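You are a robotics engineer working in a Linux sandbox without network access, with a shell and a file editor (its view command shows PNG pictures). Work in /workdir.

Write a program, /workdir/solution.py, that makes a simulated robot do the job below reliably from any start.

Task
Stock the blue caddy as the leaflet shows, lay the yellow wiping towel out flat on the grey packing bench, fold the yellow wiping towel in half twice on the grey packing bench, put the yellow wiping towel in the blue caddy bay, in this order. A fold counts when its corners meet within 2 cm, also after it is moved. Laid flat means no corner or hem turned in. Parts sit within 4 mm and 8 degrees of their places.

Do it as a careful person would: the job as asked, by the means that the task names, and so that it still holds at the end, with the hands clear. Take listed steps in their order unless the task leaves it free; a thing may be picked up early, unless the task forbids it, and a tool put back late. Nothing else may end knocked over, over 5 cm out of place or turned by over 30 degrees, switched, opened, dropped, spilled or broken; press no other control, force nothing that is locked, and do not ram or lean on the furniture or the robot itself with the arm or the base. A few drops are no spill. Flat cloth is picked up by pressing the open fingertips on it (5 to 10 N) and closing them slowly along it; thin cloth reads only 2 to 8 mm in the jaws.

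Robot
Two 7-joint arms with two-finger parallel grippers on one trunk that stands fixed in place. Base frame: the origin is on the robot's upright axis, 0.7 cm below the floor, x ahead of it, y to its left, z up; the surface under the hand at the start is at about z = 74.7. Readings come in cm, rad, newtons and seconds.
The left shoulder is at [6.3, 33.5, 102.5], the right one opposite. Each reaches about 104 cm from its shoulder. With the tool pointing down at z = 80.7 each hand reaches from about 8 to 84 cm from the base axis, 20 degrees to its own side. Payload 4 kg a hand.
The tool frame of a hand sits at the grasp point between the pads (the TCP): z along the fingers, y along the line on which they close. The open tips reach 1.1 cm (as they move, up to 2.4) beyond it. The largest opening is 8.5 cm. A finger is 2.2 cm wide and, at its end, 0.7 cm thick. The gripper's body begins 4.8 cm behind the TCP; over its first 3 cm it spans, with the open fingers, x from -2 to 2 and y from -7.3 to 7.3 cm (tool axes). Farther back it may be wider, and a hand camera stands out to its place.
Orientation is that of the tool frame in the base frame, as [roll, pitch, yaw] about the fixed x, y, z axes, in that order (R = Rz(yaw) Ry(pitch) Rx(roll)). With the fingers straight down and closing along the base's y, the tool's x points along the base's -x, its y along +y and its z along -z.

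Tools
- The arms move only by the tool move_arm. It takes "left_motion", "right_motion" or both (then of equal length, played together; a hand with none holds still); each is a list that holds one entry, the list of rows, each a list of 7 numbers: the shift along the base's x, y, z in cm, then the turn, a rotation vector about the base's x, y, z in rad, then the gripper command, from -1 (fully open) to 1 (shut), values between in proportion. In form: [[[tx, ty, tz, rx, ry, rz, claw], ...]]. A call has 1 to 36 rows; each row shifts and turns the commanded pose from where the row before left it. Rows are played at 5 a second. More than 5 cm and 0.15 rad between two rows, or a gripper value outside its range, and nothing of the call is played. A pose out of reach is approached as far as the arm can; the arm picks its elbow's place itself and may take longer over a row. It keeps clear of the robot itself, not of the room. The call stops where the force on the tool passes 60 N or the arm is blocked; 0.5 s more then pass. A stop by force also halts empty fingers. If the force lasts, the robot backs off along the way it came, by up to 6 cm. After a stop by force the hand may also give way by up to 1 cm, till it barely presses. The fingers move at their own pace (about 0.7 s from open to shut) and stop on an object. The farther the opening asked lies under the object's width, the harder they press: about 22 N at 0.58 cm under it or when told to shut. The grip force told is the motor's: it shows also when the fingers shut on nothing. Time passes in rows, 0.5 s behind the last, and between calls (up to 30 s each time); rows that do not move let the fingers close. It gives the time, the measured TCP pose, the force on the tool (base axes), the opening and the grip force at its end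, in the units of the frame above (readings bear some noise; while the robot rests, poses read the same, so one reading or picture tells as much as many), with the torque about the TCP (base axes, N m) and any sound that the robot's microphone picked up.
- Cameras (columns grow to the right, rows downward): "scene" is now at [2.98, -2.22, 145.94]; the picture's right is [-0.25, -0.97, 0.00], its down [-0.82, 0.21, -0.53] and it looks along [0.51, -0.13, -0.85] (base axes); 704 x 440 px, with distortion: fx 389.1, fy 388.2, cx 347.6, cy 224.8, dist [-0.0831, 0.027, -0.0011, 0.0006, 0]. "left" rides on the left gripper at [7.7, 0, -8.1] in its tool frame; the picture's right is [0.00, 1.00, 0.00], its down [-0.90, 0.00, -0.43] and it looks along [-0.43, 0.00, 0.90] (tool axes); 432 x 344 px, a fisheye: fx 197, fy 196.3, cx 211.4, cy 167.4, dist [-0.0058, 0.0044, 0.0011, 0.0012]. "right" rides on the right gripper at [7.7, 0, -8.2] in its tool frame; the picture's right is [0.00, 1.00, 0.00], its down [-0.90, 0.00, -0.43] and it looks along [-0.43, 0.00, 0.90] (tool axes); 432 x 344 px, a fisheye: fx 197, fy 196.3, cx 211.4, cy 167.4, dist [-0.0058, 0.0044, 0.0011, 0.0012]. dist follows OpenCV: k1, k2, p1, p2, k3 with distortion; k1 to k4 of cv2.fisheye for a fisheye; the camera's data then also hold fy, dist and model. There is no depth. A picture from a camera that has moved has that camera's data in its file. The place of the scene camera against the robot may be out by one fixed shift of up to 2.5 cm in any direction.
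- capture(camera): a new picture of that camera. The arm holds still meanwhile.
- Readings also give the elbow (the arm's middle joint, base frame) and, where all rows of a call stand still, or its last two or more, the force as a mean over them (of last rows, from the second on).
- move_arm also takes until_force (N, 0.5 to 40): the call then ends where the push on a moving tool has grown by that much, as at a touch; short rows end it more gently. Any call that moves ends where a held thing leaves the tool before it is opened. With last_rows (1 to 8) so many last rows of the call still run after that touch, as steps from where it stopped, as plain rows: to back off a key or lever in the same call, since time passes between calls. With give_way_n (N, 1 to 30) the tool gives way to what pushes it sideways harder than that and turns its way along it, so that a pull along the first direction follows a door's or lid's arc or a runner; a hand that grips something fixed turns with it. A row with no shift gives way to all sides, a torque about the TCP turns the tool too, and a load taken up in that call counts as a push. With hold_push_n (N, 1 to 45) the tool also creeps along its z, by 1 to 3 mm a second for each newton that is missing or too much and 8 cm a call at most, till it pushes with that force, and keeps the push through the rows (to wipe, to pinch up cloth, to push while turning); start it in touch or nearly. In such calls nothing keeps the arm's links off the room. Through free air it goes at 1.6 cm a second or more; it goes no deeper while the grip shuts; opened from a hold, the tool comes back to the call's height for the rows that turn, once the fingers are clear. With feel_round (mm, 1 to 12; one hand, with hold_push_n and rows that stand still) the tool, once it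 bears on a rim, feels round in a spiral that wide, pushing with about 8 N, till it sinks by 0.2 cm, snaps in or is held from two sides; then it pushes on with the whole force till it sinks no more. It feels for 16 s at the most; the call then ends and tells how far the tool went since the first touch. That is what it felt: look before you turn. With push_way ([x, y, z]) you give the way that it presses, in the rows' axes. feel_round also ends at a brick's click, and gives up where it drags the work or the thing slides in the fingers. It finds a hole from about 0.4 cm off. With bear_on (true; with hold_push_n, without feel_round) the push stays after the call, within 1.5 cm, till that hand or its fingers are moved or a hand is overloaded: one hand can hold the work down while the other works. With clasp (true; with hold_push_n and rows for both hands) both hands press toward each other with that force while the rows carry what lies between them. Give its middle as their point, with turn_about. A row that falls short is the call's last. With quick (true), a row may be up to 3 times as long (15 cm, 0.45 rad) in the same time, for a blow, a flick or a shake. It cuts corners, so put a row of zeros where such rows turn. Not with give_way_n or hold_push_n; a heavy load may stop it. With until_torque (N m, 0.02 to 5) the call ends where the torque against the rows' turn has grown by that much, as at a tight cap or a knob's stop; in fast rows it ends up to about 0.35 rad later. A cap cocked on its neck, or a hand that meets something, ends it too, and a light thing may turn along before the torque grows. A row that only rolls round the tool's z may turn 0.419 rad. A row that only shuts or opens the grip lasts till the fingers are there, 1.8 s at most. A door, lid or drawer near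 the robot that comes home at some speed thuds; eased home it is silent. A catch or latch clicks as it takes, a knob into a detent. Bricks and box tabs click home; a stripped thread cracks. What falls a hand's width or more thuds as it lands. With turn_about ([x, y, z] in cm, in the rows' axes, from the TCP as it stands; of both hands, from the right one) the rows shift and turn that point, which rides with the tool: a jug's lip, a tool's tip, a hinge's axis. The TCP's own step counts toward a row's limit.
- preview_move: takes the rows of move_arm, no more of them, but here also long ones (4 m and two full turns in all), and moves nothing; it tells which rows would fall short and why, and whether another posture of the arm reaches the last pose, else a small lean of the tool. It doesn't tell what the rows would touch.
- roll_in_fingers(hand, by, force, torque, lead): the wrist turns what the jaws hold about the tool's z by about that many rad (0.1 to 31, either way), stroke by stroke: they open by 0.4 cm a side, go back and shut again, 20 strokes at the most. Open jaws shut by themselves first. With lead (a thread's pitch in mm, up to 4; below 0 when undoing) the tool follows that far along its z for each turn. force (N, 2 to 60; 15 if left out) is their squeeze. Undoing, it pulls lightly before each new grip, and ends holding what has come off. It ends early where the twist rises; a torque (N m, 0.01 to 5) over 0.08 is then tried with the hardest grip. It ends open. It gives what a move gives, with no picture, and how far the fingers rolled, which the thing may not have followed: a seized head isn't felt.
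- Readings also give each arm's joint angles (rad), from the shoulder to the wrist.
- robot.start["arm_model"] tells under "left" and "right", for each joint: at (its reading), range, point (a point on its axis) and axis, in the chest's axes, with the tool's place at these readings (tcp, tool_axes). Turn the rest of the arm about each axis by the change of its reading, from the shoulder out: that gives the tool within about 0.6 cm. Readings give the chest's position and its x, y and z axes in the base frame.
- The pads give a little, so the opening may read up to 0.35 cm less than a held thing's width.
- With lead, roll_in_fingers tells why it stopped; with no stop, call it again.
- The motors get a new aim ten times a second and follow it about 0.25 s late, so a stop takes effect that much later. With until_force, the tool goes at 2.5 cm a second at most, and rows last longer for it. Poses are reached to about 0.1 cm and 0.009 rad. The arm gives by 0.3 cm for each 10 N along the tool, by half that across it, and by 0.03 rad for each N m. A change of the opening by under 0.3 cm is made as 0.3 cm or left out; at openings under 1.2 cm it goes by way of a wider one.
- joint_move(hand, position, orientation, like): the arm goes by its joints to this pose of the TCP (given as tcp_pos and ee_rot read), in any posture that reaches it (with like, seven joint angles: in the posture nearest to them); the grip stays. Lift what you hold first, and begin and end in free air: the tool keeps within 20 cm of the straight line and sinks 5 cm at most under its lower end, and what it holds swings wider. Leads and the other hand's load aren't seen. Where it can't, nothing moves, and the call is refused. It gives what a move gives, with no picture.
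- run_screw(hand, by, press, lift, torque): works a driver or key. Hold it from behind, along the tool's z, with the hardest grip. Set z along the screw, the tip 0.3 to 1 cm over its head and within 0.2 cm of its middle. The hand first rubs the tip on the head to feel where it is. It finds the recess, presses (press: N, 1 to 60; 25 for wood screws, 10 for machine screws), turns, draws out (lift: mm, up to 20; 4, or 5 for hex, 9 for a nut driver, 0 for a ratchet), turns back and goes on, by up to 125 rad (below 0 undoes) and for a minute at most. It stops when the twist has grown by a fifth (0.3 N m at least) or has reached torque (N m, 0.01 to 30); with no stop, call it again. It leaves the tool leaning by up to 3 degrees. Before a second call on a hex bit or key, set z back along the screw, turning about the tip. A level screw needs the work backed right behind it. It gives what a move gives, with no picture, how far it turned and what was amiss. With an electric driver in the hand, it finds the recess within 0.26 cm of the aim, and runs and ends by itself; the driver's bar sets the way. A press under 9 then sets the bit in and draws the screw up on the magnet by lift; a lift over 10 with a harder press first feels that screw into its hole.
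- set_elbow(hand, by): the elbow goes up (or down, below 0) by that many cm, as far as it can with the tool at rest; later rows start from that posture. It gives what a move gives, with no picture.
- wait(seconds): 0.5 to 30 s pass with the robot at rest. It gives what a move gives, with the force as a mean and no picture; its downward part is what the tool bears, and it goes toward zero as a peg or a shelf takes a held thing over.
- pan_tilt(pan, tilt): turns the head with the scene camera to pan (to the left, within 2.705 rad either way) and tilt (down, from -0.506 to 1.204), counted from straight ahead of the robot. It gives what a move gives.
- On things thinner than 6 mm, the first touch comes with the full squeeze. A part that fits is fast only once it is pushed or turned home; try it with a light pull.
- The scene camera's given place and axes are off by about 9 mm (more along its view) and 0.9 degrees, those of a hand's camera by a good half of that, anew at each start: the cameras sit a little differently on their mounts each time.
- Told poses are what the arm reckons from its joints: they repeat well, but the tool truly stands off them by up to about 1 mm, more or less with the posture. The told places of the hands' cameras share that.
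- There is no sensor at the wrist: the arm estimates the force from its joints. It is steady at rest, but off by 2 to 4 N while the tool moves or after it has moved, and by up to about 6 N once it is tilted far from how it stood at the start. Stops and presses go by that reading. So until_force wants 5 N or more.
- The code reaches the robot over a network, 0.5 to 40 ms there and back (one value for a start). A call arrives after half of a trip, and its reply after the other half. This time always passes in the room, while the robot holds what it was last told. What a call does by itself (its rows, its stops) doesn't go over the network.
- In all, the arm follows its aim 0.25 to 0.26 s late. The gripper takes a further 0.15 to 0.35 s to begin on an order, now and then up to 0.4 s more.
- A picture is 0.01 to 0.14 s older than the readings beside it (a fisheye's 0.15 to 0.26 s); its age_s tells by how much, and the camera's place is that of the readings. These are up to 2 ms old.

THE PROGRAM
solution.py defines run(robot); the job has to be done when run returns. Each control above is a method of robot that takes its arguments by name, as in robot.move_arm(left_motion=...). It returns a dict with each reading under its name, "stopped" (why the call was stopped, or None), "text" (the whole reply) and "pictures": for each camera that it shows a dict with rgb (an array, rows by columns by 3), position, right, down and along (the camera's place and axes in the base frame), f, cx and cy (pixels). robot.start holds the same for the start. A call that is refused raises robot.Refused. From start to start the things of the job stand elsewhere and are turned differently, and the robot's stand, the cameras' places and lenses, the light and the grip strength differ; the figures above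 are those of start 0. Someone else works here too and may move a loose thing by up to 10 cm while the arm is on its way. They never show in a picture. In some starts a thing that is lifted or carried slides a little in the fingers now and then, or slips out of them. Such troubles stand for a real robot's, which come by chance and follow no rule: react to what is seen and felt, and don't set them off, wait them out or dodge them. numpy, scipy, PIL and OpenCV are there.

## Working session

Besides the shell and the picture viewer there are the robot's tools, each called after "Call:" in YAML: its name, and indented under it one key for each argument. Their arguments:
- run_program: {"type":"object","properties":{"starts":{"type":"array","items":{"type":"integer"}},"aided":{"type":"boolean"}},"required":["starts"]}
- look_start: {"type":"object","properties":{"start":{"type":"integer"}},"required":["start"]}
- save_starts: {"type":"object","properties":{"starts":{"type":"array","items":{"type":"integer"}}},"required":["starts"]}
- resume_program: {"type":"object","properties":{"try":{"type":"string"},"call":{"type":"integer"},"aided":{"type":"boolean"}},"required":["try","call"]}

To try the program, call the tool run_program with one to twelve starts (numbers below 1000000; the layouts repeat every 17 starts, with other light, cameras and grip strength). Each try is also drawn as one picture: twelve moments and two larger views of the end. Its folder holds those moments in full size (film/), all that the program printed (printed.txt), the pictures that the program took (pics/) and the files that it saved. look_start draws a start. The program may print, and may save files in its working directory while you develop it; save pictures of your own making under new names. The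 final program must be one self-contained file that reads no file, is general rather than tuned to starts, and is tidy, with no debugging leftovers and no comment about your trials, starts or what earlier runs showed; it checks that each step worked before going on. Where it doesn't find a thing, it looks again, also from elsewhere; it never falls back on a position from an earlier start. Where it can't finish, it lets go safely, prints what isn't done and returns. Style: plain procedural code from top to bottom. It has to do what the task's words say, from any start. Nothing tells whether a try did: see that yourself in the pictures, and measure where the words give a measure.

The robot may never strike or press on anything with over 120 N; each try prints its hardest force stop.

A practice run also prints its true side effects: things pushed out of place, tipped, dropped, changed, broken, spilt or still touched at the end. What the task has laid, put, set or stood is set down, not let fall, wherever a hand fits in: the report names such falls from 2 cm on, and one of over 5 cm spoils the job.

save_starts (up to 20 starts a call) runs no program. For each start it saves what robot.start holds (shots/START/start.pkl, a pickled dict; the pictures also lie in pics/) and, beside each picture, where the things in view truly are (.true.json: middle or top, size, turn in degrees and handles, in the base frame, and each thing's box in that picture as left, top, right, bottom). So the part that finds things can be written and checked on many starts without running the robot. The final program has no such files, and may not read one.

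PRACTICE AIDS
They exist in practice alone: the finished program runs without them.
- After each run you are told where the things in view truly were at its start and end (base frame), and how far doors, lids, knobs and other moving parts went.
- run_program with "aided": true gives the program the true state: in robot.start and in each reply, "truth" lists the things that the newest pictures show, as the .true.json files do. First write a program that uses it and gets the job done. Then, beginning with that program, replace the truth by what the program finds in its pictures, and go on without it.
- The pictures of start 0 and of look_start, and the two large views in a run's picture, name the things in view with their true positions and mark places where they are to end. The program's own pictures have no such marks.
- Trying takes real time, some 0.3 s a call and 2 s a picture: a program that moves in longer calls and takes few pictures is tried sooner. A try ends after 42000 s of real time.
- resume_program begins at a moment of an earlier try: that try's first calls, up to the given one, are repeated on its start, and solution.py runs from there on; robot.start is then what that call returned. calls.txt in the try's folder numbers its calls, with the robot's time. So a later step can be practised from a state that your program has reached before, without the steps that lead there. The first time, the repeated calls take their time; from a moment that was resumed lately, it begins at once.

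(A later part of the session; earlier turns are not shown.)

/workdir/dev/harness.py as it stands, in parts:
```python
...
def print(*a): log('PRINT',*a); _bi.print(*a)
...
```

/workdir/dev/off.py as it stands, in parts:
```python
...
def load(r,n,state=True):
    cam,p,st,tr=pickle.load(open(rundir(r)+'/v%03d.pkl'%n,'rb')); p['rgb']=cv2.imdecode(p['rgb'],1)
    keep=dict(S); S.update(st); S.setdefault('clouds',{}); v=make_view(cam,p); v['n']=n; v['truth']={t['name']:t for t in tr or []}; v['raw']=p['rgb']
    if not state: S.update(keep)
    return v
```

View /workdir/start0/pics/000_scene.png

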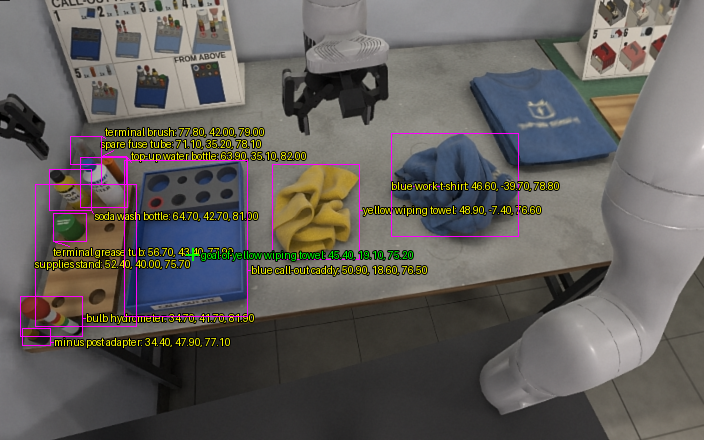

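```bash
cd /workdir && cat src/p5_items.py src/p6_stock.py dev/d2.py
```

```text
# ------------------------------------------------------- finding the parts

FOUND, GONE = 0.2, 0.07


def part_shape(name):
    """Heights and radii of a part's rims, its faces' outward normals and their colours."""
    z, r = np.array([(0, 0)] + [row[:2] for row in PROFILES[name]], float).T
    return z, r, unit(np.stack([np.diff(z), -np.diff(r)], -1)), [row[2] for row in PROFILES[name]]


def part_height(name):
    return PROFILES[name][-1][0]


def seen_from(view, foot, axis):
    """The camera's distance from and height along a part's axis, and axes that face it."""
    sight = camera_pose(view)[0].astype(foot.dtype) - foot
    height = np.sum(sight * axis, -1, keepdims=True)
    toward = unit(sight - height * axis)
    return np.sum(sight * toward, -1, keepdims=True), height, np.stack([toward, np.cross(axis, toward), axis], -2)


def on_part(name, foot, sight, z, r, cos, sin):
    """Points on a part's surface, and whether the part itself leaves them in sight."""
    away, height, axes = sight
    x, y = np.broadcast_arrays(r * cos + 0 * away, r * sin)
    seen = np.ones(x.shape, bool)
    for rim_z, rim_r, _ in PROFILES[name][:-1]:
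        t = (rim_z - z) / (height - z + 1e-5)
        seen &= (t < 0.002) | (t > 1) | ((x + t * (away - x)) ** 2 + (y - t * y) ** 2 > (rim_r - 0.02) ** 2)
    local = np.stack([x, y, z + 0 * x], -1).astype(foot.dtype)
    return foot[..., None, :] + local @ axes, seen


def part_edges(name, foot, axis, view, fine=True):
    """The outline and creases of a part (or of many poses of it) in a picture."""
    z, r, normal, colour = part_shape(name)
    sight = away, height, axes = seen_from(view, foot, axis)
    rims, sides = [], []
    for k in range(1, len(z) - 1):
        crease = colour[k] != colour[k - 1] or normal[k] @ normal[k - 1] < 0.8
        count = (16 if r[k] < 1.6 else 24) if fine else 8
        rims += [(z[k], r[k], (i + 0.5) * 2 * np.pi / count, *normal[k - 1], *normal[k], crease) for i in range(count)]
        count = int(np.ceil((z[k + 1] - z[k]) / (0.5 if fine else 2.0)))
        rise = (np.arange(count) + 0.5) / max(count, 1)
        sides += [(z[k] + t * (z[k + 1] - z[k]), r[k] + t * (r[k + 1] - r[k]), normal[k, 1] / normal[k, 0], sign)
                  for t in rise for sign in (-1, 1)]
    rim_z, rim_r, angle, out1, up1, out2, up2, crease = np.array(rims, foot.dtype).T
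    side_z, side_r, slope, sign = np.array(sides, foot.dtype).T
    lower = out1 * (away * np.cos(angle) - rim_r) + up1 * (height - rim_z) > 0
    upper = out2 * (away * np.cos(angle) - rim_r) + up2 * (height - rim_z) > 0
    graze = np.clip((side_r - slope * (height - side_z)) / (away + 1e-5), -1, 1)
    cos = np.concatenate([np.cos(angle) + 0 * away, graze], -1)
    sin = np.concatenate([np.sin(angle) + 0 * away, sign * np.sqrt(1 - graze ** 2)], -1)
    points, seen = on_part(name, foot, sight, np.r_[rim_z, side_z], np.r_[rim_r, side_r], cos, sin)
    seen &= np.concatenate([(lower ^ upper) | (lower & (crease > 0)), np.abs(graze) < 0.97], -1)
    round_, taper = np.r_[0 * angle + 1, 0 * slope], np.r_[0 * angle, -slope]
    tangents = np.stack([taper * cos - round_ * sin, taper * sin + round_ * cos, 1 - round_ + 0 * cos], -1) @ axes
    return (*project_edges(view, points, tangents), seen, points)


def part_patches(name, foot, axis, view):
    """Pixels on a part's faces, the colour due at each, and which can be seen."""
    z, r, normal, colour = part_shape(name)
    sight = away, height, _ = seen_from(view, foot, axis)
    rows = [(z[k] + t * (z[k + 1] - z[k]), r[k] + t * (r[k + 1] - r[k]), angle, *normal[k], k)
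            for k in range(len(colour)) if np.hypot(z[k + 1] - z[k], r[k + 1] - r[k]) > 0.5
            for t, angle in ((0.3, -0.7), (0.3, 0.7), (0.7, -0.6), (0.7, 0.6))]
    z, r, angle, out, up, face = np.array(rows, foot.dtype).T
    points, seen = on_part(name, foot, sight, z, r, np.cos(angle), np.sin(angle))
    seen &= out * (away * np.cos(angle) - r) + up * (height - z) > 0.2 * np.hypot(away, height - z)
    return project(view, points), [colour[int(k)] for k in face], seen, points


def pose_scores(name, feet, axes, views, fine=False):
    """For many poses of a part, how well its edges and colours show (each up to 1), and on how many patches."""
    feet, axes = feet.astype(np.float32), axes.astype(np.float32)
    sums = np.zeros((4, len(feet)))
    for view, start in itertools.product(views, range(0, len(feet), 3000)):
        some = slice(start, start + 3000)
        pixels, normals, seen, points = part_edges(name, feet[some], axes[some], view, fine)
        seen &= in_sight(view, pixels)
        if fine:
            seen &= unhidden(view, points.reshape(-1, 3), name).reshape(seen.shape)
        sums[:2, some] += (edge_strength(view, pixels, normals) * seen).sum(1), seen.sum(1)
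        pixels, colours, seen, points = part_patches(name, feet[some], axes[some], view)
        seen &= in_sight(view, pixels)
        if fine:
            seen &= unhidden(view, points.reshape(-1, 3), name).reshape(seen.shape)
        for colour in sorted(set(colours)):
            which = np.array(colours) == colour
            sums[2, some] += (sample(colour_map(view, colour), pixels[:, which]) * seen[:, which]).sum(1)
        sums[3, some] += seen.sum(1)
    return sums[0] / (sums[1] + 12), sums[2] / (sums[3] + 3), sums[3]


def fit_part(name, foot, axis, views, reaches=(4, 2.5, 1.5), shift=0.5, tilt=0.03):
    """Refine a part's pose.  Returns foot, axis, a score and the doubt about its place."""
    half = part_height(name) / 2
    middle, across = foot + half * axis, np.linalg.svd(axis[None])[2][1:]
    free = {id(view): unhidden(view, part_edges(name, foot, axis, view)[3], name) for view in views}

    def moved(x):
        new_axis = unit(axis + x[3:] @ across)
        return middle + x[:3] - half * new_axis, new_axis

    def edges(x, view):
        pixels, normals, seen, _ = part_edges(name, *moved(x), view)
        return pixels, normals, seen & free[id(view)]

    x, error, matched = fit_edges(views, edges, np.r_[shift * np.ones(3), tilt, tilt], reaches)
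    foot, axis = moved(x)
    edge, colour, _ = pose_scores(name, foot[None], axis[None], views, fine=True)
    return foot, axis, float(np.sqrt(max(edge[0], 0) * matched) * colour[0]), float(length(error[:2]))


def over_insert(points):
    local = own_axes(points, S["caddy"])
    return np.all(np.abs(local[..., :2]) < CADDY_HALF, -1) & (local[..., 0] > INSERT_FRONT)


def standing_poses(name, low, high):
    cell = 0.3 if name == "brush" else 0.35
    feet = grid(np.arange(low[0], high[0], cell), np.arange(low[1], high[1], cell), [0.2]).reshape(-1, 3)
    raised = [feet]
    if S["stand"] is not None:
        raised.append(feet[np.all(np.abs(own_axes(feet, S["stand"])[:, :2]) < STAND_HALF, 1)] + UP * (STAND_TOP - 0.2))
    feet = np.vstack(raised + [feet[over_insert(feet)] + UP * (INSERT_TOP - 0.2)])
    return feet, np.tile(UP, (len(feet), 1))


def fallen_poses(name, low, high):
    height, radius = part_height(name), part_shape(name)[1].max()
    spots = grid(np.arange(low[0], high[0], 0.7), np.arange(low[1], high[1], 0.7), [0]).reshape(-1, 3)
    feet, axes = [], []
    for (pitch, lift), yaw in itertools.product(((0.03, 0.2), (0.03, 2.3), (0.35, 0.2), (-0.3, 0.2)), range(0, 360, 15)):
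        axis = yawed(np.radians(yaw)) @ vec(np.cos(pitch), 0, np.sin(pitch))
        feet.append(spots + UP * (radius + lift + abs(axis[2]) * height / 2) - axis * height / 2)
        axes.append(np.tile(axis, (len(spots), 1)))
    return np.vstack(feet).astype(np.float32), np.vstack(axes).astype(np.float32)


def likely_poses(name, feet, axes, views):
    """The poses whose axis runs through space that has the part's colours."""
    z, _, _, colours = part_shape(name)
    low, high = feet.min(0) - [15, 15, 0], feet.max(0) + 15
    low[2], high[2] = 0, 19
    space = grid(*[np.arange(a, b + 0.8, 0.8) for a, b in zip(low, high)])
    votes = np.zeros(len(feet), np.float32)
    for colour in sorted(set(colours) - {"white", "steel"}):
        agreed, count = colour_at(views, space, colour)
        agreed *= count / (count + 0.5)
        for k in np.flatnonzero((np.array(colours) == colour) & (np.diff(z) > 1)):
            for along in (0.75 * z[k] + 0.25 * z[k + 1], 0.25 * z[k] + 0.75 * z[k + 1]):
                cells = np.clip(np.rint((feet + along * axes - low) / 0.8).astype(int), 0, np.array(agreed.shape) - 1)
                votes += agreed[tuple(cells.T)]
    return np.flatnonzero(votes >= 0.6 * votes.max())


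def search_part(name, views, low, high, poses=standing_poses):
    """The best fit of a part between two corners of the bench, as fit_part gives it."""
    feet, axes = poses(name, low, high)
    keep = likely_poses(name, feet, axes, views)
    keep = keep[loose_distance(feet[keep] + axes[keep] * (part_height(name) - 0.8), name) > 0.3]
    feet, axes = feet[keep], axes[keep]
    # From above, an empty hole looks much like the grey brush.
    trust = np.where(over_insert(feet) & (name == "brush"), 0.5, 1.0)
    score = np.prod(pose_scores(name, feet, axes, views)[:2], 0) * trust
    best = None, None, 0.0, np.inf
    for _ in range(4 if len(score) else 0):
        k = score.argmax()
        tilt = 0.03 if poses is standing_poses else 0.15
        foot, axis, merit, doubt = fit_part(name, feet[k].astype(float), axes[k].astype(float), views, tilt=tilt)
        best = max(best, (foot, axis, merit * trust[k], doubt), key=lambda fit: fit[2])
        score[length(feet - feet[k]) < 1.2] = -1
        if best[2] > 0.6:
            break
    return best


def refind(name, views):
    """Fit a part anew within a centimetre of where it was last seen."""
    foot, axis = S["parts"][name]
    steps = np.arange(-1.05, 1.1, 0.15)
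    feet = foot + grid(steps, steps, [0]).reshape(-1, 3)
    edge, colour, _ = pose_scores(name, feet, np.tile(axis, (len(feet), 1)), views)
    doubts = (vec(0.2, 0.2, 0.1), 0.01) if axis[2] > 0.995 else (0.2, 0.06)
    return fit_part(name, feet[np.argmax(edge * (colour + 0.2))], axis, views, (3, 2, 1.5), *doubts)


def is_gone(name, views):
    """Whether the views show the place of a part well, but not the part."""
    foot, axis = S["parts"][name]
    return pose_scores(name, foot[None], axis[None], views, fine=True)[2][0] >= 6 and refind(name, views)[2] < GONE


def place_parts(views, names, right, may_lie):
    """Note where the views show the named parts; those in may_lie are also sought lying."""
    low, high = (S["front"] - 1, right), (S["back"] + 2, S["wall"])
    for name in names:
        best = search_part(name, views, low, high)
        if name in may_lie or best[2] < 1.4 * FOUND:
            best = max(best, search_part(name, views, low, high, fallen_poses), key=lambda fit: fit[2])
        if best[2] > FOUND:
            S["parts"][name] = best[0], (UP if best[1][2] > 0.995 else best[1])


def survey(may_lie=()):
    """Look over the supplies and find the parts that are not yet stocked."""
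    rise("left")
    S["parts"] = {name: S["parts"][name] for name in S["stocked"]}
    views = tour([(16, 4, 24, 100, 10), (-6, 4, 24, 90, 10), (-12, 8, 23, 135, 0)])
    refit_caddy(views)
    if S["stand"] is None:
        measure_bench(views)
    side, near, far = min(S["wall"] - 13, S["stand"][1]), S["front"] + 5, S["back"] - 14
    views += tour([(near, side - 1, 21, 100, -5), (near, side, 21, 180, 0), ((2 * near + far) / 3, side, 21, 180, 0),
                   ((near + 2 * far) / 3, side, 21, 180, -10), (far, side, 21, 180, -25),
                   (far, side - 4, 21, 150, -25), (8, side - 1, 21, 100, -5)])
    place_parts(views, [name for name in HOLES if name not in S["parts"]], -18, may_lie)
    measure_bench(views)
    missing = [name for name in HOLES if name not in S["parts"]]
    if missing:
        views += tour([(far, 0, 21, 180, -25), (far, -25, 21, 180, -30), (-5, -22, 21, 180, 0), (-8, -2, 21, 180, 0)])
        place_parts(views, missing, -45, missing)


# ------------------------------------------------------- stocking the caddy

# For each part: the height above its foot that the fingertips keep clear of, and its width above that.
GRIPS = {
    "hydrometer": (10.6, 3.6), "water bottle": (8.0, 4.8), "grease tub": (3.6, 4.4), "soda bottle": (6.0, 3.9),
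    "minus adapter": (3.2, 1.7), "plus adapter": (3.2, 1.7), "fuse tube": (4.2, 2.6), "brush": (5.6, 2.7),
}
PAD = 1.1


def tipped(axis):
    """The shortest turn from upright to an axis."""
    return turn(unit(np.cross(UP, axis)) * np.arccos(np.clip(axis[2], -1, 1)))


def make_hold(name, lean, aside=0.0):
    """A way of holding a part: its foot and axis in tool axes."""
    lowest, width = GRIPS[name]
    R = tool_down(0, lean)
    middle_of_pads = vec(aside, 0, lowest + PAD * (abs(R[0, 2]) + abs(R[2, 2])))
    return vec(0, 0, tip_reach(width) - PAD) - middle_of_pads @ R, UP @ R


def holding_pose(hold, place, yaw, lift=0.0):
    """The tool pose at which a held part is at, or above, a place (foot, axis)."""
    R = tipped(place[1]) @ tool_down(yaw, np.degrees(np.arctan2(-hold[1][0], -hold[1][2])))
    return place[0] - R @ hold[0] + lift * UP, R


def yaw_options(name, hold, place, gap):
    """Yaws at which the hand, opened by gap, has room round a part, each with a merit up to 1."""
    level = np.degrees(heading(place[1])) % 180
    yaws = np.arange(45, 316, 15) if place[1][2] > 0.95 else (level, level + 180)
    cloud = hand_cloud(GRIPS[name][1] + gap)
    wanted = np.clip(1.0 - 0.15 * cloud[:, 2], 0.7, 2.0)
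    poses = [holding_pose(hold, place, yaw) for yaw in yaws]
    room = room_distance(np.array([p + cloud @ R.T for p, R in poses]), name)
    return [(min(merit, 1.0), yaw) for merit, yaw in zip((room / wanted).min(1), yaws) if merit > 0.3]


def carry_path(name, hold, start, start_yaw, end, end_yaw):
    """Tool poses that take a held part from above one place to above another, no higher than needed."""
    z, r = part_shape(name)[:2]
    core = hold[0] + np.linspace(r.max() / 2, z[-1], 6)[:, None] * hold[1]
    cloud = np.vstack([core, hand_cloud(GRIPS[name][1])])
    girth = np.r_[r.max() * np.ones(len(core)), np.zeros(len(cloud) - len(core))]
    for height, turn_on_the_way in itertools.product((5.5, 8.0, 11.0, 14.0, 17.5), (True, False)):
        first, last = [(vec(*foot[:2], height), axis) for foot, axis in (start, end)]
        halfway = ((first[0] + last[0]) / 2 if turn_on_the_way else last[0]), unit(start[1] + end[1] + 0.01 * UP)
        poses = [holding_pose(hold, first, start_yaw), holding_pose(hold, halfway, (start_yaw + end_yaw) / 2),
                 holding_pose(hold, last, end_yaw)]
        if not turn_on_the_way:
            poses.insert(1, holding_pose(hold, (last[0], start[1]), start_yaw))
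        way = [poses[0]] + [step for a, b in zip(poses, poses[1:]) for step in between(a, b, 1.5)]
        room = (room_distance(np.array([p + cloud @ R.T for p, R in way]), name) - girth).min(1)
        by_wall = np.min(S["wall"] - (poses[0][0] + cloud @ poses[0][1].T)[:, 1] - girth)
        if room.min() > min(1.2, by_wall - 0.1):
            return poses
    return None


def plan_transfer(name, end):
    """How to take a part to a place: hold, yaws at both ends and all tool poses; or None."""
    start, choices = S["parts"][name], []
    upright = start[1][2] > 0.95
    for lean, aside in itertools.product(range(-48, 73, 8), (0.0,) if upright else (0.0, 0.4, -0.4, 0.8, -0.8)):
        hold = make_hold(name, lean, aside)
        if part_distance(hand_cloud(GRIPS[name][1] + 1.6), name, *hold).min() > 0.3:
            for (a, first), (b, last) in itertools.product(yaw_options(name, hold, start, 1.6),
                                                           yaw_options(name, hold, end, 1.0)):
                merit = min(a, b) + 0.4 * (a + b) - 0.004 * abs(lean - 8) - 0.3 * abs(aside)
                choices.append((merit - 0.001 * abs(first - last) - 0.0005 * abs(first - 150), lean, aside, first, last))
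    reachable = {}
    for _, lean, aside, first, last in sorted(choices, reverse=True):
        hold = make_hold(name, lean, aside)
        ends = {(lean, first, 0): holding_pose(hold, start, first), (lean, last, 1): holding_pose(hold, end, last)}
        for key, (p, R) in ends.items():
            if key not in reachable:
                reachable[key] = 3 * (best_posture("left", [(above(p), R), (p, R)])[1] > 1)
        if min(reachable[key] for key in ends) > 0:
            grip, release = ends.values()
            carry = carry_path(name, hold, start, first, end, last)
            poses = [(above(grip[0]), grip[1]), grip] + (carry or []) + [release, (above(release[0]), release[1])]
            if carry and best_posture("left", poses)[1] > 0.5:
                return hold, first, last, poses
            for key in ends:
                reachable[key] -= 1
    return None


def above(p):
    return vec(p[0], p[1], CLEAR_HEIGHT)


def settle(p, R):
    """Go to a pose that is near, exactly."""
    for _ in range(3):
        glide({"left": [(p, R)]}, step=1.5, rest=1)
        if length(pose("left")[0] - p) < 0.06:
            break


def check_hold(name):
    """Look whether the held part has slid in the fingers and the caddy has moved; returns whether either has."""
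    views, caddy_was = [look("left"), look("scene")], S["caddy"]
    (p, R), (foot, axis) = pose("left"), S["hold"]
    foot, axis, grip_height = p + R @ foot, R @ axis, GRIPS[name][0] + PAD
    slides = grid(np.arange(-0.8, 0.9, 0.2), np.arange(-2.0, 1.1, 0.2), np.arange(-0.36, 0.37, 0.04)).reshape(-1, 3)
    across = np.cross(R[:, 1], axis)
    axes = np.cos(slides[:, 2:]) * axis + np.sin(slides[:, 2:]) * across
    feet = foot + slides[:, :1] * across + (slides[:, 1:2] + grip_height) * axis - grip_height * axes
    edge, colour, _ = pose_scores(name, feet, axes, views)
    best = np.argmax(edge * (colour + 1) / (1 + 0.15 * length(slides * [2, 1, 6])))
    new_foot, new_axis, _, _ = fit_part(name, feet[best], axes[best], views, (3, 2, 1.5), 0.2, 0.02)
    slid = length((new_foot - foot) * [1, 1, 0.5]) > 0.25
    if slid:
        foot, axis = new_foot, new_axis
        S["hold"] = (foot - p) @ R * [1, 0, 1], unit(axis @ R * [1, 0, 1])
    S["parts"][name] = foot, axis
    refit_caddy(views[:1]) or refit_caddy(views)
    del S["parts"][name]
    return slid or length(S["caddy"] - caddy_was) > 0.5


def pick_up(name, hold, yaw, poses):
    """Grip a part after two fresh looks at it, and note how it lies in the fingers."""
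    width = GRIPS[name][1]
    travel("left", poses)
    views = [look("left")]
    gone = [other for other, (foot, _) in S["parts"].items()
            if length(foot - S["parts"][name][0]) < 16 and is_gone(other, views)]
    if gone:
        raise Trouble(f"the {gone[0]} is not where it was")
    clear = part_height(name) - GRIPS[name][0] + 1.0 if S["parts"][name][1][2] > 0.95 else 5.0
    glide({"left": [holding_pose(hold, S["parts"][name], yaw, clear)]}, step=3.0, rest=1)
    views.append(look("left"))
    foot, axis, score, _ = refind(name, views)
    if score < FOUND / 2 or is_gone(name, views[1:]) or length(foot - S["parts"][name][0]) > 1.0:
        raise Trouble(f"the {name} is not where it was")
    S["parts"][name] = place = foot, (UP if axis[2] > 0.999 else axis)
    glide({"left": [(*holding_pose(hold, place, yaw, clear), width + 1.6)]}, rest=2)
    if glide({"left": [holding_pose(hold, place, yaw)]}, step=0.5, until_force=9):
        raise Trouble(f"the fingers met something on their way round the {name}")
    settle(*holding_pose(hold, place, yaw))
    set_jaws(["left"], width + 0.5, 0.0)
    if abs(opening("left") - width) > 0.6:
        raise Trouble(f"the fingers did not get the {name}")
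    p, R = pose("left")
    S["hold"] = (place[0] - p) @ R * [1, 0, 1], unit(place[1] @ R * [1, 0, 1])
    del S["parts"][name]
    shift_hand("left", 2 * UP, step=0.7)


def insert(name, yaw):
    """Lower the held part into its hole, feeling for the hole if the part lands on its rim."""
    hover = INSERT_TOP - CADDY_FLOOR + 0.7
    offsets = [radius * yawed(np.radians(yaw) + 2 * np.pi * k / count)[:, 0]
               for radius, count in ((0.0, 1), (0.18, 6), (0.36, 10)) for k in range(count)]
    tries = 0
    for count in range(24):
        place = seat(name) + offsets[tries % len(offsets)], UP
        settle(*holding_pose(S["hold"], place, yaw, hover))
        p, R = holding_pose(S["hold"], place, yaw)
        glide({"left": [(p - 0.8 * UP, R)]}, step=0.25, until_force=6)
        if pose("left")[0][2] < p[2] + 0.9:
            return
        shift_hand("left", UP * max(p[2] + hover - pose("left")[0][2], 0.7))
        tries = 0 if count % 3 == 0 and check_hold(name) else tries + 1
    raise Trouble(f"the {name} does not go into its hole")


def let_go(width):
    """Open the left hand just enough, take it up and open it fully."""
    S["hold"] = None
    set_jaws(["left"], width)
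    shift_hand("left", 3 * UP, step=1.0)
    rise("left")
    set_jaws(["left"], WIDEST)


def set_down(name, place, yaw):
    glide({"left": [holding_pose(S["hold"], place, yaw, 2.5)]}, step=2.0)
    glide({"left": [holding_pose(S["hold"], place, yaw, -1.0)]}, step=0.25, until_force=6)
    S["parts"][name] = place
    let_go(GRIPS[name][1] + 1.0)


def free_spots(name):
    """Places in the caddy's bay and on the bench behind it that have room for a part, the best first."""
    spots = on_caddy([(x, y, CADDY_FLOOR) for x in (-6, -9) for y in (0, -4, 4)] + [(27, 0, 0), (27, -8, 0)])
    room = room_distance(spots + 4 * UP, name)
    return [spot for spot, free in zip(spots, room) if free > 6]


def transfer(name):
    """Take a part to its hole or, if the hand cannot, to where it can be gripped better."""
    ends = [(seat(name), UP)] + [(spot, UP) for spot in free_spots(name)[:1]]
    if S["parts"][name][1][2] < 0.95:
        axis, radius = yawed(S["caddy"][2]) @ vec(0, -1, 0), part_shape(name)[1].max()
        ends += [(spot + radius * UP - part_height(name) / 2 * axis, axis) for spot in free_spots(name)[:1]]
    for end in ends:
        plan = plan_transfer(name, end)
        if plan:
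            break
    else:
        raise Trouble(f"there is no room to grip the {name}")
    hold, first, last, poses = plan
    pick_up(name, hold, first, poses)
    glide({"left": poses[2:-2]}, step=3.0, rest=1)
    if poses[-3][0][2] > poses[-2][0][2] + 6:
        check_hold(name)
        end = (seat(name), UP) if end is ends[0] else end
        glide({"left": [holding_pose(S["hold"], end, last, lift) for lift in (poses[-3][0][2] - poses[-2][0][2], 5)]},
              step=2.0, rest=1)
    check_hold(name)
    if over_insert(end[0]):
        insert(name, last)
        S["parts"][name] = seat(name), UP
        let_go(GRIPS[name][1] + 1.0)
    else:
        set_down(name, end, last)


def is_seated(name):
    """Whether a fresh look shows a part at the bottom of its hole."""
    if length(S["parts"][name][0] - seat(name)) > 1.0:
        return False
    views = [look("left"), look("scene")]
    refit_caddy(views)
    foot, axis, score, _ = fit_part(name, seat(name), UP, views, shift=vec(0.1, 0.1, 0.5), tilt=0.02)
    return score > GONE and abs(foot[2] - CADDY_FLOOR) < 0.6 and axis[2] > 0.99


def free_left_hand(name):
    """After trouble: stand whatever is still held in a free place, and take the hand up."""
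    if S["hold"] is None or opening("left") < 0.8:
        let_go(min(opening("left") + 1.0, WIDEST))
        return
    yaw = np.degrees(heading(pose("left")[1][:, 1])) - 90
    try:
        place = (free_spots(name) or [on_caddy([-6, 0, CADDY_FLOOR])])[0], UP
        over = holding_pose(S["hold"], place, yaw, TALLEST + 1)
        rise("left", over[0][2])
        glide({"left": [over]}, step=3.0)
        check_hold(name)
        set_down(name, place, yaw)
    except Trouble:
        shift_hand("left", -UP * pose("left")[0][2], step=0.4, until_force=6)
        let_go(opening("left") + 1.0)


def stock_part(name):
    """Bring a part into its hole, with fresh tries after any trouble; returns whether it is there."""
    for _ in range(7):
        try:
            if name not in S["parts"]:
                raise Trouble(f"the {name} is not to be seen")
            if not is_seated(name):
                transfer(name)
                if not is_seated(name):
                    continue
            S["stocked"].append(name)
            return True
        except Trouble as trouble:
            print(f"{name}: {trouble}; looking again")
            free_left_hand(name)
            survey([name])
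    return False


def dev_run(robot):
    begin(robot); find_caddy(); park("right"); measure_frame(); park("left"); aim_head(); survey()
    for name in HOLES: stock_part(name)
    park("left"); look("scene")
```

```bash
cd /workdir && cat runs/012_start16/log.txt | tail -42 | cut -c1-220
```

```text
#11 pic 5 left
#12 move_ t28 l [10.01 -0.98 12.01] R(90,-20,0) F [-1 0 1] w 8.52 q3 -0.69 ey 22.76 
#13 pic 6 left
#14 move_ t30 l [ 8.01 -2.99 12.08] R(-270,20,0) F [-1 0 2] w 8.52 q3 -0.30 ey 3.15 
#15 pic 7 left
#16 move_ t33 l [ 9. -0.99 11.96] R(50,0,-0) F [-1 1 2] w 8.52 q3 -0.65 ey 16.03 
#17 pic 8 left
= measure_frame -> True [1.5s]
#18 move_ t34 l [ 9.06 -1.01 21. ] R(50,-0,-0) F [-1 0 -1] w 8.52 q3 -0.69 ey 15.78 
#19 move_ t38 l [-6.05 9.97 29.93] R(-210,-0,-0) F [-2 0 0] w 8.52 q3 -0.36 ey 14.60 
#20 pic 9 scene
#21 pan_t t40 
#22 wait t41 
#23 pic 10 scene
= aim_head -> True [0.2s]
#24 move_ t44 l [ -5.04 -25.08 23.94] R(-225,-10,0) F [-2 1 -1] w 8.52 q3 -0.50 ey 3.50 
#25 pic 11 left
#26 pic 12 scene
= caddy True [-0.04 -0.02 0. ]
SITE [ -2.9 -28.56 0. ] (([ 4.2 -60.8 0. ] 13.53) ([ 23.69 -82.39 0. ] 15.39))
#27 move_ t45 l [ -7.9 -23.47 21.1 ] R(-225,-15,0) F [-1 2 2] w 8.52 q3 -0.50 ey 5.47 
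#28 pic 13 left
#29 pic 14 scene
TW see pic 14 (-1.2 -29.8 0.4) (-9.7 -24.7 0.4) (-3.0 -17.3 2.3) (9.4 -37.8 0.4) open 0.30 top 7.01
((17.44 [ 9.26 -37.59 0. ] [0.03 1. 0. ]) (25.99 [ -6.2 -33. 0. ] [0.75 0.66 0. ]) (33.73 [ -8.63 -20.65 0. ] [ 0.74 -0.67 0. ]) (34.09 [ 1.19 -18.2 0. ] [-0.51 -0.86 0. ]))
>> unfurl at call 29
= plan_pinch right -> R(-180,-0,0) [0.2s]
#30 move_ t47 r [ -3.46 -63.72 34.32] R(-191,-0,0) F [ 1 0 -2] w 3.39 q3 0.02 ey -57.07 
#31 move_ t51 r [ 9.29 -35.33 16.33] R(-92,0,-0) F [ 0 -1 0] w 3.39 q3 -0.38 ey -50.34 
#32 move_ t53 r [ 9.33 -35.36 4.46] R(-92,-0,0) F [0 0 0] w 3.39 q3 -0.34 ey -49.60 
#33 move_ t56 r [ 9.35 -35.43 2.82] R(-92,-0,0) F [0 1 1] w 3.45 q3 -0.33 ey -49.41 {until_force:6}
#34 move_ t63 r [ 9.34 -35.36 2.91] R(-92,-0,0) F [-3 0 3] w 0.00 q3 -0.33 ey -49.41 
#35 move_ t64 r [ 9.24 -35.43 4.2 ] R(-92,-0,0) F [ 1 0 -1] w 3.39 q3 -0.34 ey -49.61 
#36 move_ t67 r [ 9.43 -35.39 2.81] R(-92,0,-0) F [-1 1 2] w 3.39 q3 -0.33 ey -49.29 {until_force:8}
#37 move_ t70 r [ 9.35 -35.37 2.88] R(-91,-0,0) F [-1 2 3] w 0.36 q3 -0.33 ey -49.41 
#38 move_ t76 r [ 11.03 -24.55 46.4 ] R(-150,-25,1) F [-1 -1 -4] w 0.33 q3 -0.20 ey -46.67 
#39 pic 15 scene
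TW carry pic 15 (13.9 -22.8 16.6) (8.2 -18.2 2.3) (14.3 -29.7 17.5) (12.5 -25.7 41.5) open 0.15 top 45.71
#40 move_ t81 r [ -2.56 -31.07 23.55] R(-152,-12,-3) F [0 1 1] w 0.33 q3 -0.22 ey -50.31 
!! NOTE 40 stopped in row 24 (right hand): the arm was blocked (hand on the other arm); the commanded pose is now the measured one
!! TROUBLE in unfurl a move was stopped: stopped in row 24 (right hand): the arm was blocked (hand on the other arm); the commanded pose is now the measured one
!! CRASH =see_towel(); log(area(o),corners_of(o)); mark() ~~~~~~^^^^^^ File "solution.py", line 1598, in f try: r=g(*a,**k) ~^^^^^^^^ File "solution.py", line 1505, in unfurl carry({"right": trail[4:]}) ~~~~~^^^^^^^^^^^^
```

```bash
cd /workdir && cat dev/lib0.py | sed -n 40,117p; cat dev/e6.py dev/e7.py
```

```text
    return r
def snap(cam,name=None):
    r=call('capture',camera=cam); p=dict(r['pictures'][cam]); 
    p['tool']={h:pose(h) for h in ('left','right')}; p['truth']=r.get('truth'); p['cam']=cam; p['width']={h:S['r'][h+'_grip_width'] for h in ('left','right')}
    S['n']+=1
    pickle.dump(p,open(f"s{S['n']:03d}_{name or ''}_{cam}.pkl",'wb'))
    return p
def truth(r=None): return {t['name']:t for t in (r or S['r'])['truth']}
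def show(h,tag=''):
    r=S['r']; print(tag,r['time_s'],r[h+'_tcp_pos'],r[h+'_ee_rot'],'F',r[h+'_wrist_force'],'w',r[h+'_grip_width'],r[h+'_gripper_force'],'elb',r[h+'_elbow'])
def frame():
    T=truth(S['robot'].start); c=T['blue call-out caddy']; a=np.radians(c['yaw']+90); o=np.array([*c['centre'][:2],c['foot_top_z'][0]])
    S['a']=a; S['o']=o
def W(x,y,z): return S['o']+Rz(S['a'])@np.array([x,y,z])
def L(p): return Rz(-S['a'])@(np.array(p)-S['o'])
def D(yaw,lean=0): return down(S['a']+np.radians(yaw),np.radians(lean))
def ext(w): return 2.4-5.715+np.sqrt(5.715**2-(w/2-.5)**2)
def tw(tag='',cam='scene'):
    p=snap(cam,tag); t={t['name']:t for t in p['truth']}.get('yellow wiping towel')
    if t is None: print(tag,'no towel'); return
    c=np.array([L(q) for q in t['own_corners']]); print(tag,c.round(1).tolist(),'open',t['lies_open'],'top',round(t['top_z']-S['o'][2],1),{k:v for k,v in t.items() if k not in('name','centre','corners','top_z','own_corners','lies_open','box')}); return c
def sh(tag=''):
    for h in ('left','right'):
        r=S['r']; print('  ',tag,h,r['time_s'],L(r[h+'_tcp_pos']).round(2),'F',r[h+'_wrist_force'],'w',r[h+'_grip_width'],r[h+'_gripper_force'],'q',r[h+'_joint angles'])
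def turn(v): return cv2.Rodrigues(np.asarray(v,float))[0]
def rotvec(R): return Rot.from_matrix(R).as_rotvec()
def arm_frames(hand,q):
    m=S['model'][hand]; R=np.eye(3); t=np.array(S['chest'],float); pts=[]; axes=[]
    for point,axis,at,angle in zip(np.array(m['point']),np.array(m['axis']),m['at'],q):
        pts.append(R@point+t); axes.append(R@axis)
        Ri=turn(axis/np.linalg.norm(axis)*(angle-at)); t=R@(point-Ri@point)+t; R=R@Ri
    return R@m['tcp']+t,R@np.array(m['tool_axes']).T,np.array(pts),np.array(axes)
def solve_arm(hand,q,p,R,free=(0,1,2,3,4,5,6),rounds=30):
    q=np.array(q,float); free=list(free)
    for _ in range(rounds):
        p0,R0,pts,axes=arm_frames(hand,q)
        e=np.r_[(p-p0)/40,rotvec(R@R0.T)]
        if np.linalg.norm(e)<1e-3: break
        J=np.vstack([np.cross(axes,p0-pts).T/40,axes.T])[:,free]
        d=J.T@np.linalg.solve(J@J.T+.002*np.eye(6),e)
        q[free]+=d/max(1,np.abs(d).max()/.5)
    return q,np.linalg.norm(e)*40
def posture(hand,p,R,swivel=0.):
    m=S['model'][hand]; sh=np.array(m['point'][1]); w=p-31*R[:,2]
    q=np.array([np.arctan2(w[1]-sh[1],w[0]-sh[0])*np.sign(m['axis'][0][2]),.5,swivel,1.5,0,1.1,0])
    _,R0,_,axes=arm_frames(hand,q); x=R0.T@R[:,0]
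    q[6]=np.arctan2(x[1],x[0])*np.sign(axes[6]@R0[:,2])
    q,e=solve_arm(hand,q,p,R,(0,1,3,4,5,6))
    q[6]=(q[6]+np.pi)%(2*np.pi)-np.pi
    return q,e
def jmove(hand,p,R,swivel=0.):
    q,e=posture(hand,p,R,swivel)
    return call('joint_move',hand=hand,position=list(map(float,p)),orientation=Rot.from_matrix(R).as_euler('xyz').tolist(),like=q.tolist())
def setup(robot,s=None):
    import builtins
    f=open('log.txt','w'); globals()['print']=lambda *a:builtins.print(*a,file=f,flush=True)
    begin(robot)
    if 'arm_model' in robot.start and robot.start['time_s']<.1:
        frame(); S['model']=robot.start['arm_model']; S['chest']=robot.start['chest position']
        pickle.dump({k:S[k] for k in ('a','o','model','chest')},open('frame.pkl','wb'))
    else: S.update(pickle.load(open(f'/workdir/runs/{s}/frame.pkl','rb')))
def pinch(h,xy,R,w=4,z0=8,f=6):
    move(**{h:(W(xy[0],xy[1],z0),R,claw(w))},hold=1)
    move(**{h:(W(xy[0],xy[1],4),R,None)})
    move(**{h:(W(xy[0],xy[1],1.),None,None)},step=.3,opts=dict(until_force=f)); a=S['r']
    move(**{h:[(None,None,claw(w*k)) for k in (.6,.3,0)]},hold=1); r=S['r']
    print('  pinch',h,L(a[h+'_tcp_pos']).round(2),a[h+'_wrist_force'],a[h+'_grip_width'],'->',L(r[h+'_tcp_pos']).round(2),r[h+'_wrist_force'],r[h+'_grip_width'])
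def U(v): v=np.array(v,float); return v/np.linalg.norm(v)
def LP(h): return L(pose(h)[0])
def up(h,dz,g=None): return (pose(h)[0]+[0,0,dz],None,g)
def ang(v): return np.degrees(np.arctan2(v[1],v[0]))
def proj(p,X):
    Rm=np.array([p['right'],p['down'],p['along']]); c=(np.asarray(X,float)-p['position'])@Rm.T; k=p['dist']
    if p['model']=='fisheye':
        r=np.hypot(c[...,0],c[...,1])+1e-9; t=np.arctan2(r,c[...,2]); t2=t*t; s=t*(1+t2*(k[0]+t2*(k[1]+t2*(k[2]+t2*k[3]))))/r; x,y=c[...,0]*s,c[...,1]*s
    else:
        x,y=c[...,0]/c[...,2],c[...,1]/c[...,2]; r2=x*x+y*y; s=1+r2*(k[0]+r2*(k[1]+r2*k[4])); x,y=x*s+2*k[2]*x*y+k[3]*(r2+2*x*x),y*s+k[2]*(r2+2*y*y)+2*k[3]*x*y
    return np.stack([p['cx']+p['f']*x,p['cy']+p['fy']*y],-1)
def run(robot):
    setup(robot); t=time.time()
    jmove('right',W(-12,-52,36),D(150,0))
    jmove('left',W(0,0,24),D(180,0)); snap('left','cal')
    for p,y,l in (((8,0,11),180,-20),((8,-2,11),130,-10),((10,-1,12),90,-20),((10,0,11),50,0),((8,-3,12),90,20),((6,0,12),180,20)):
        move(left=(W(*p),D(y,l),-1),hold=2); snap('left','cal')
    move(left=up('left',12))
    for x,y in ((-18,22),(-6,24),(8,24),(22,24),(30,14)):
        R=Rz(S['a'])@Ry(-np.radians(max(0,x)*.9))@down(np.pi/2,-.15)
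        move(left=(W(x,y,20),R,-1),hold=2); snap('left','items')
    for x in (26,12,-2,-16):
        R=Rz(S['a'])@Ry(-np.radians(max(0,x)*.9))@down(np.pi/2,.3)
        move(left=(W(x,8,20),R,-1),hold=2); snap('left','mid')
    for x in (-18,-10,-2,6,14,22):
        R=Rz(S['a'])@Ry(-np.radians(max(0,x)*.7))@down(np.pi/2,.75)
        move(left=[(W(x,5,20),R,-1),(W(x,5,9),R,-1)],hold=2); snap('left','low'); move(left=up('left',11))
def run(robot):
    setup(robot); rng=np.random.default_rng(0); D_=[]
    jmove('right',W(-12,-62,36),D(150,0))
    for h,y0,sw in (('left',-12,.6),('left',-12,0),('right',-55,0)):
        if h=='right': jmove('left',W(0,5,30),D(180,0),.3)
        jmove(h,W(0,y0,30),D(180,0),sw)
        yaw=180
        for i in range(24):
            p0,R0=pose(h); q0=S['r'][h+'_joint angles']
            k=i%4
            p=W(rng.uniform(-10,15),y0+rng.uniform(-12,12),rng.uniform(22,32)) if k in (0,2) else p0
            if k in (1,2): yaw=np.clip(yaw+rng.uniform(-120,120),80,280)
            R=D(yaw,rng.uniform(-25,25) if k==2 else 0) if k in (1,2) else R0
            r=move(**{h:(p,R,-1)},hold=10 if k==3 else 0)
            D_.append((h,k,q0,p0,R0,p,R,r[h+'_joint angles'],r[h+'_elbow'],pose(h),r['time_s']))
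    for by in (-3,3,3,-6):
        r=call('set_elbow',hand='left',by=by); print(by,r['left_elbow'],r['left_joint angles'],r['left_tcp_pos'])
    for sw in (.8,0,-.4):
        t=S['r']['time_s']; r=jmove('left',*pose('left'),sw); print(sw,r['left_elbow'],r['left_joint angles'],r['left_tcp_pos'],r['time_s']-t)
    pickle.dump(D_,open('null.pkl','wb'))
```

```bash
cd /workdir && cat shots/0/pics/*scene*.true.json 2>/dev/null | python3 -c "
import json,sys
d=json.load(sys.stdin)
for t in (d if isinstance(d,list) else d.get('things',d)):
    if 'towel' in t['name'] or 'shirt' in t['name']: print(t)
" ; ls shots/0 shots/0/pics; tail -25 runs/012_start10/log.txt | cut -c1-200
```

```text
{'name': 'yellow wiping towel', 'centre': [48.9, -7.4, 76.6], 'corners': [[41.1, -12.8, 75.2], [56.8, -20.0, 75.0], [61.3, -10.3, 77.1], [40.2, -0.6, 77.5]], 'top_z': 81.6, 'own_corners': [[46.9, -11.0, 75.0], [39.0, -5.2, 75.0], [46.3, 1.5, 77.0], [56.8, -20.0, 75.0]], 'lies_open': 0.3, 'box': [272, 164, 359, 259]}
{'name': 'blue work t-shirt', 'centre': [46.6, -39.7, 78.8], 'corners': [[35.4, -37.3, 77.7], [45.2, -53.7, 74.9], [58.2, -42.6, 75.8], [52.0, -26.3, 76.0]], 'top_z': 88.8, 'own_corners': [[52.2, -26.7, 74.9], [48.4, -39.9, 74.8], [39.7, -30.5, 75.0], [55.0, -33.5, 74.8]], 'lies_open': 0.13, 'neck': [44.4, -53.5, 75.6], 'box': [391, 133, 518, 236]}
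shots/0:
pics
start.pkl

shots/0/pics:
000_left.json
000_left.png
000_left.true.json
000_right.json
000_right.png
000_right.true.json
000_scene.json
000_scene.png
000_scene.true.json
#21 pan_t t36 
#22 wait t37 
#23 pic 10 scene
= aim_head -> True [0.2s]
#24 move_ t41 l [ -5.07 -25.1 23.98] R(-225,-10,0) F [-1 -1 1] w 8.52 q3 -0.23 ey -1.68 
#25 pic 11 left
#26 pic 12 scene
= caddy True [0.02 0.02 0. ]
SITE [ -2.9 -28.77 0. ] (([ 5.11 -60.68 0. ] 13.96) ([ 23.59 -82.11 0. ] 15.14))
#27 move_ t42 l [ -7.85 -23.7 21.01] R(-225,-15,-0) F [ 0 -1 1] w 8.52 q3 -0.24 ey -0.21 
#28 pic 13 left
#29 pic 14 scene
TW see pic 14 (-1.1 -29.8 0.4) (-9.6 -24.8 0.4) (-3.0 -17.4 2.3) (9.5 -37.8 0.4) open 0.30 top 6.96
((13.33 [ 9.8 -37.6 0. ] [-0.14 0.99 0. ]) (29.98 [ -6.38 -32.51 0. ] [0.81 0.59 0. ]) (30.29 [ -9.4 -22. 0. ] [ 0.91 -0.4 0. ]) (32.20 [ 8.4 -20.21 0. ] [-0.86 -0.51 0. ]))
>> unfurl at call 29
= plan_pinch right -> R(-250,-40,0) [2.7s]
#30 move_ t46 r [-44.89 -81.68 33.95] R(-221,-0,-0) F [-1 -1 2] w 3.40 q3 0.03 ey -60.46 
#31 joint t52 r [ 8.84 -35.77 16.51] R(-152,-42,1) F [-1 -1 0] w 3.40 q3 1.12 ey -36.37 
#32 move_ t54 r [ 8.84 -35.72 4.51] R(-152,-41,-0) F [-1 -1 0] w 3.40 q3 1.03 ey -36.15 
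#33 move_ t57 r [ 8.94 -35.69 2.89] R(-152,-40,0) F [ 0 -1 2] w 3.40 q3 1.01 ey -36.44 {until_force:6}
#34 move_ t60 r [ 8.84 -35.78 2.95] R(-152,-40,0) F [ 0 -1 2] w 0.32 q3 1.01 ey -36.45 
#35 move_ t64 r [ 5.81 -27.68 36.98] R(-190,-58,-16) F [ 2 -2 0] w 0.32 q3 1.51 ey -23.56 
!! NOTE 35 right hand out of reach, approached as far as the arm can: row 20 (row 20: the arm would meet the other arm; short by 0.7 cm and 0.052 rad)
!! TROUBLE in unfurl a pose was out of reach
!! CRASH prep(robot); c=corners_of(see_towel()); log(c[:4]); unfurl(c[0]); park('right'); o=see_towel(); log(area(o),corners_of(o)); mark() ~~~~~~^^^^^^ File "solution.py", line 1598, in f try: r=g(*a
```

```bash
cd /workdir && grep -n "hold_push" dev/*.py runs/00[2-6]*/solution.py | cut -c1-260 | head; grep -h "pinch" runs/00[2-6]*/log.txt runs/00[2-6]*/printed.txt 2>/dev/null | cut -c1-200 | head -40
```

```text
  pinch right [  9.32 -36.72   2.51] [0.0, -0.5, 3.3] 4.05 -> [  9.23 -36.73   2.67] [-0.2, -0.5, 5.7] 0.28
  pinch left [  4.43 -19.03   2.73] [0.2, -0.4, 2.5] 3.95 -> [  4.47 -19.01   2.91] [1.1, -1.1, 5.1] 0.35
```

```bash
cd /workdir && cat dev/e3.py dev/e4.py dev/e5.py | cut -c1-260
```

```text
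def run(robot):
    setup(robot); t=time.time()
    c=tw('start')
    jmove('left',W(-5,5,32),D(-90,40)); sh()
    jmove('right',W(5,-36,28),D(120,0)); sh()
    Dd=c[3]
    move(right=(W(Dd[0]-.0,Dd[1]+1.2,8),D(90,10),claw(4)),hold=1); sh(); tw('over','right')
    move(right=(W(Dd[0]-.0,Dd[1]+1.2,1.5),None,None),step=.5,opts=dict(until_force=6)); sh('touch')
    tw('touch','right')
    move(right=[(None,None,claw(w)) for w in (3.3,2.6,2,1.3,0)],hold=2); sh('shut')
    tw('shut','right')
    move(right=[(W(4,-30,25),D(90,0),None),(W(-2,-28,46),D(90,0),None)],step=3,hold=5); sh('up'); tw('up')
    move(left=(W(-2,-8,24),D(-90,45),-1),hold=1);sh()
    for y in (90,120,150,180,210,240,270,300):
        move(right=(None,D(y),None),hold=3); tw(f'y{y}','left')
    tw('up2')
    print(time.time()-t)
def run(robot):
    setup(robot); t=time.time()
    c=tw('start')
    jmove('left',W(0,5,32),D(-90,0)); jmove('right',W(5,-36,28),D(120,0))
    pinch('right',c[3][:2]+[0,1.2],D(90,10))
    move(right=[(W(4,-30,25),D(90,0),None),(W(10,-25,50),D(90,0),None)],step=3,hold=5); tw('up')
    move(right=[(W(12,-24,46),D(90,0),None),(W(-8,-34,24),D(90,0),None),(W(-16,-38,17),D(90,0),None)],step=2,hold=2); c=tw('kite')
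    B=c[1][:2]; d=U(LP('right')[:2]-B); e=Rz(np.radians(45))[:2,:2]@d; n=Rz(np.radians(-45))[:2,:2]@d
    P=B+6*e+1.2*n
    move(left=(W(*P,16),D(-110,0),claw(4)),hold=1); tw('kite','left')
    pinch('left',P,D(-110,10))
    move(left=(W(4,-16,32),None,None),right=(W(-17,-38,32),None,None),step=2,hold=2); tw('tri0'); sh()
    move(left=(W(8,-13,32),None,None),right=(W(-18,-39,32),None,None),step=1,hold=2); tw('tri1'); sh(); tw('tri1','left')
    a,b=np.array([10,-16]),np.array([-16,-42]); v=U([-1,1])
    move(left=[(W(*(a+v*s),z),None,None) for s,z in ((19,32),(19,27),(0,4))],right=[(W(*(b+v*s),z),None,None) for s,z in ((19,32),(19,27),(0,4))],step=1.5,hold=2); tw('tri2'); sh()
    move(left=[(None,None,claw(4)),up('left',16)]); move(left=(W(-10,-15,20),D(-90,-10),None),hold=1); c=tw('tri3'); tw('tri3','left')
    print(time.time()-t)
def run(robot):
    setup(robot); t=time.time()
    jmove('right',W(-2,-32,36),D(90,62))
    jmove('left',W(-2,0,28),D(180,0))
    for y,w in ((180,8.5),(90,8.5),(90,5),(90,2.5),(90,0),(135,4),(180,4),(270,4)):
        move(left=(None,D(y),claw(w)),hold=2); snap('right','hand')
    move(left=(None,D(180),-1)); jmove('right',W(-10,-50,36),D(120,0))
    for x in (26,10,-6,-18):
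        move(left=(W(x,18,22),D(90,-10),-1),hold=1); snap('left','items')
    for x in (-18,-6,6,18,26):
        move(left=[(W(x,6,22),D(90,25),-1),(W(x,6,10),D(90,25),-1)],hold=1); snap('left','low'); move(left=up('left',12))
    for n,t in truth(robot.start).items():
        if 'foot_top_z' in t and t['size'][0]<6:
            c=L(t['centre']); top=t['foot_top_z'][1]-S['o'][2]
            move(left=(W(c[0],min(c[1],24),19),D(90,0),-1),hold=1); snap('left',n.replace(' ',''))
    sh()
    move(left=(W(-5,22,30),D(90,60),1),hold=2)
    move(left=(W(-5,40,30),D(90,60),1),step=.5,opts=dict(until_force=5)); sh('wall'); snap('left','wall')
    move(left=(W(-5,22,30),D(90,60),1))
```

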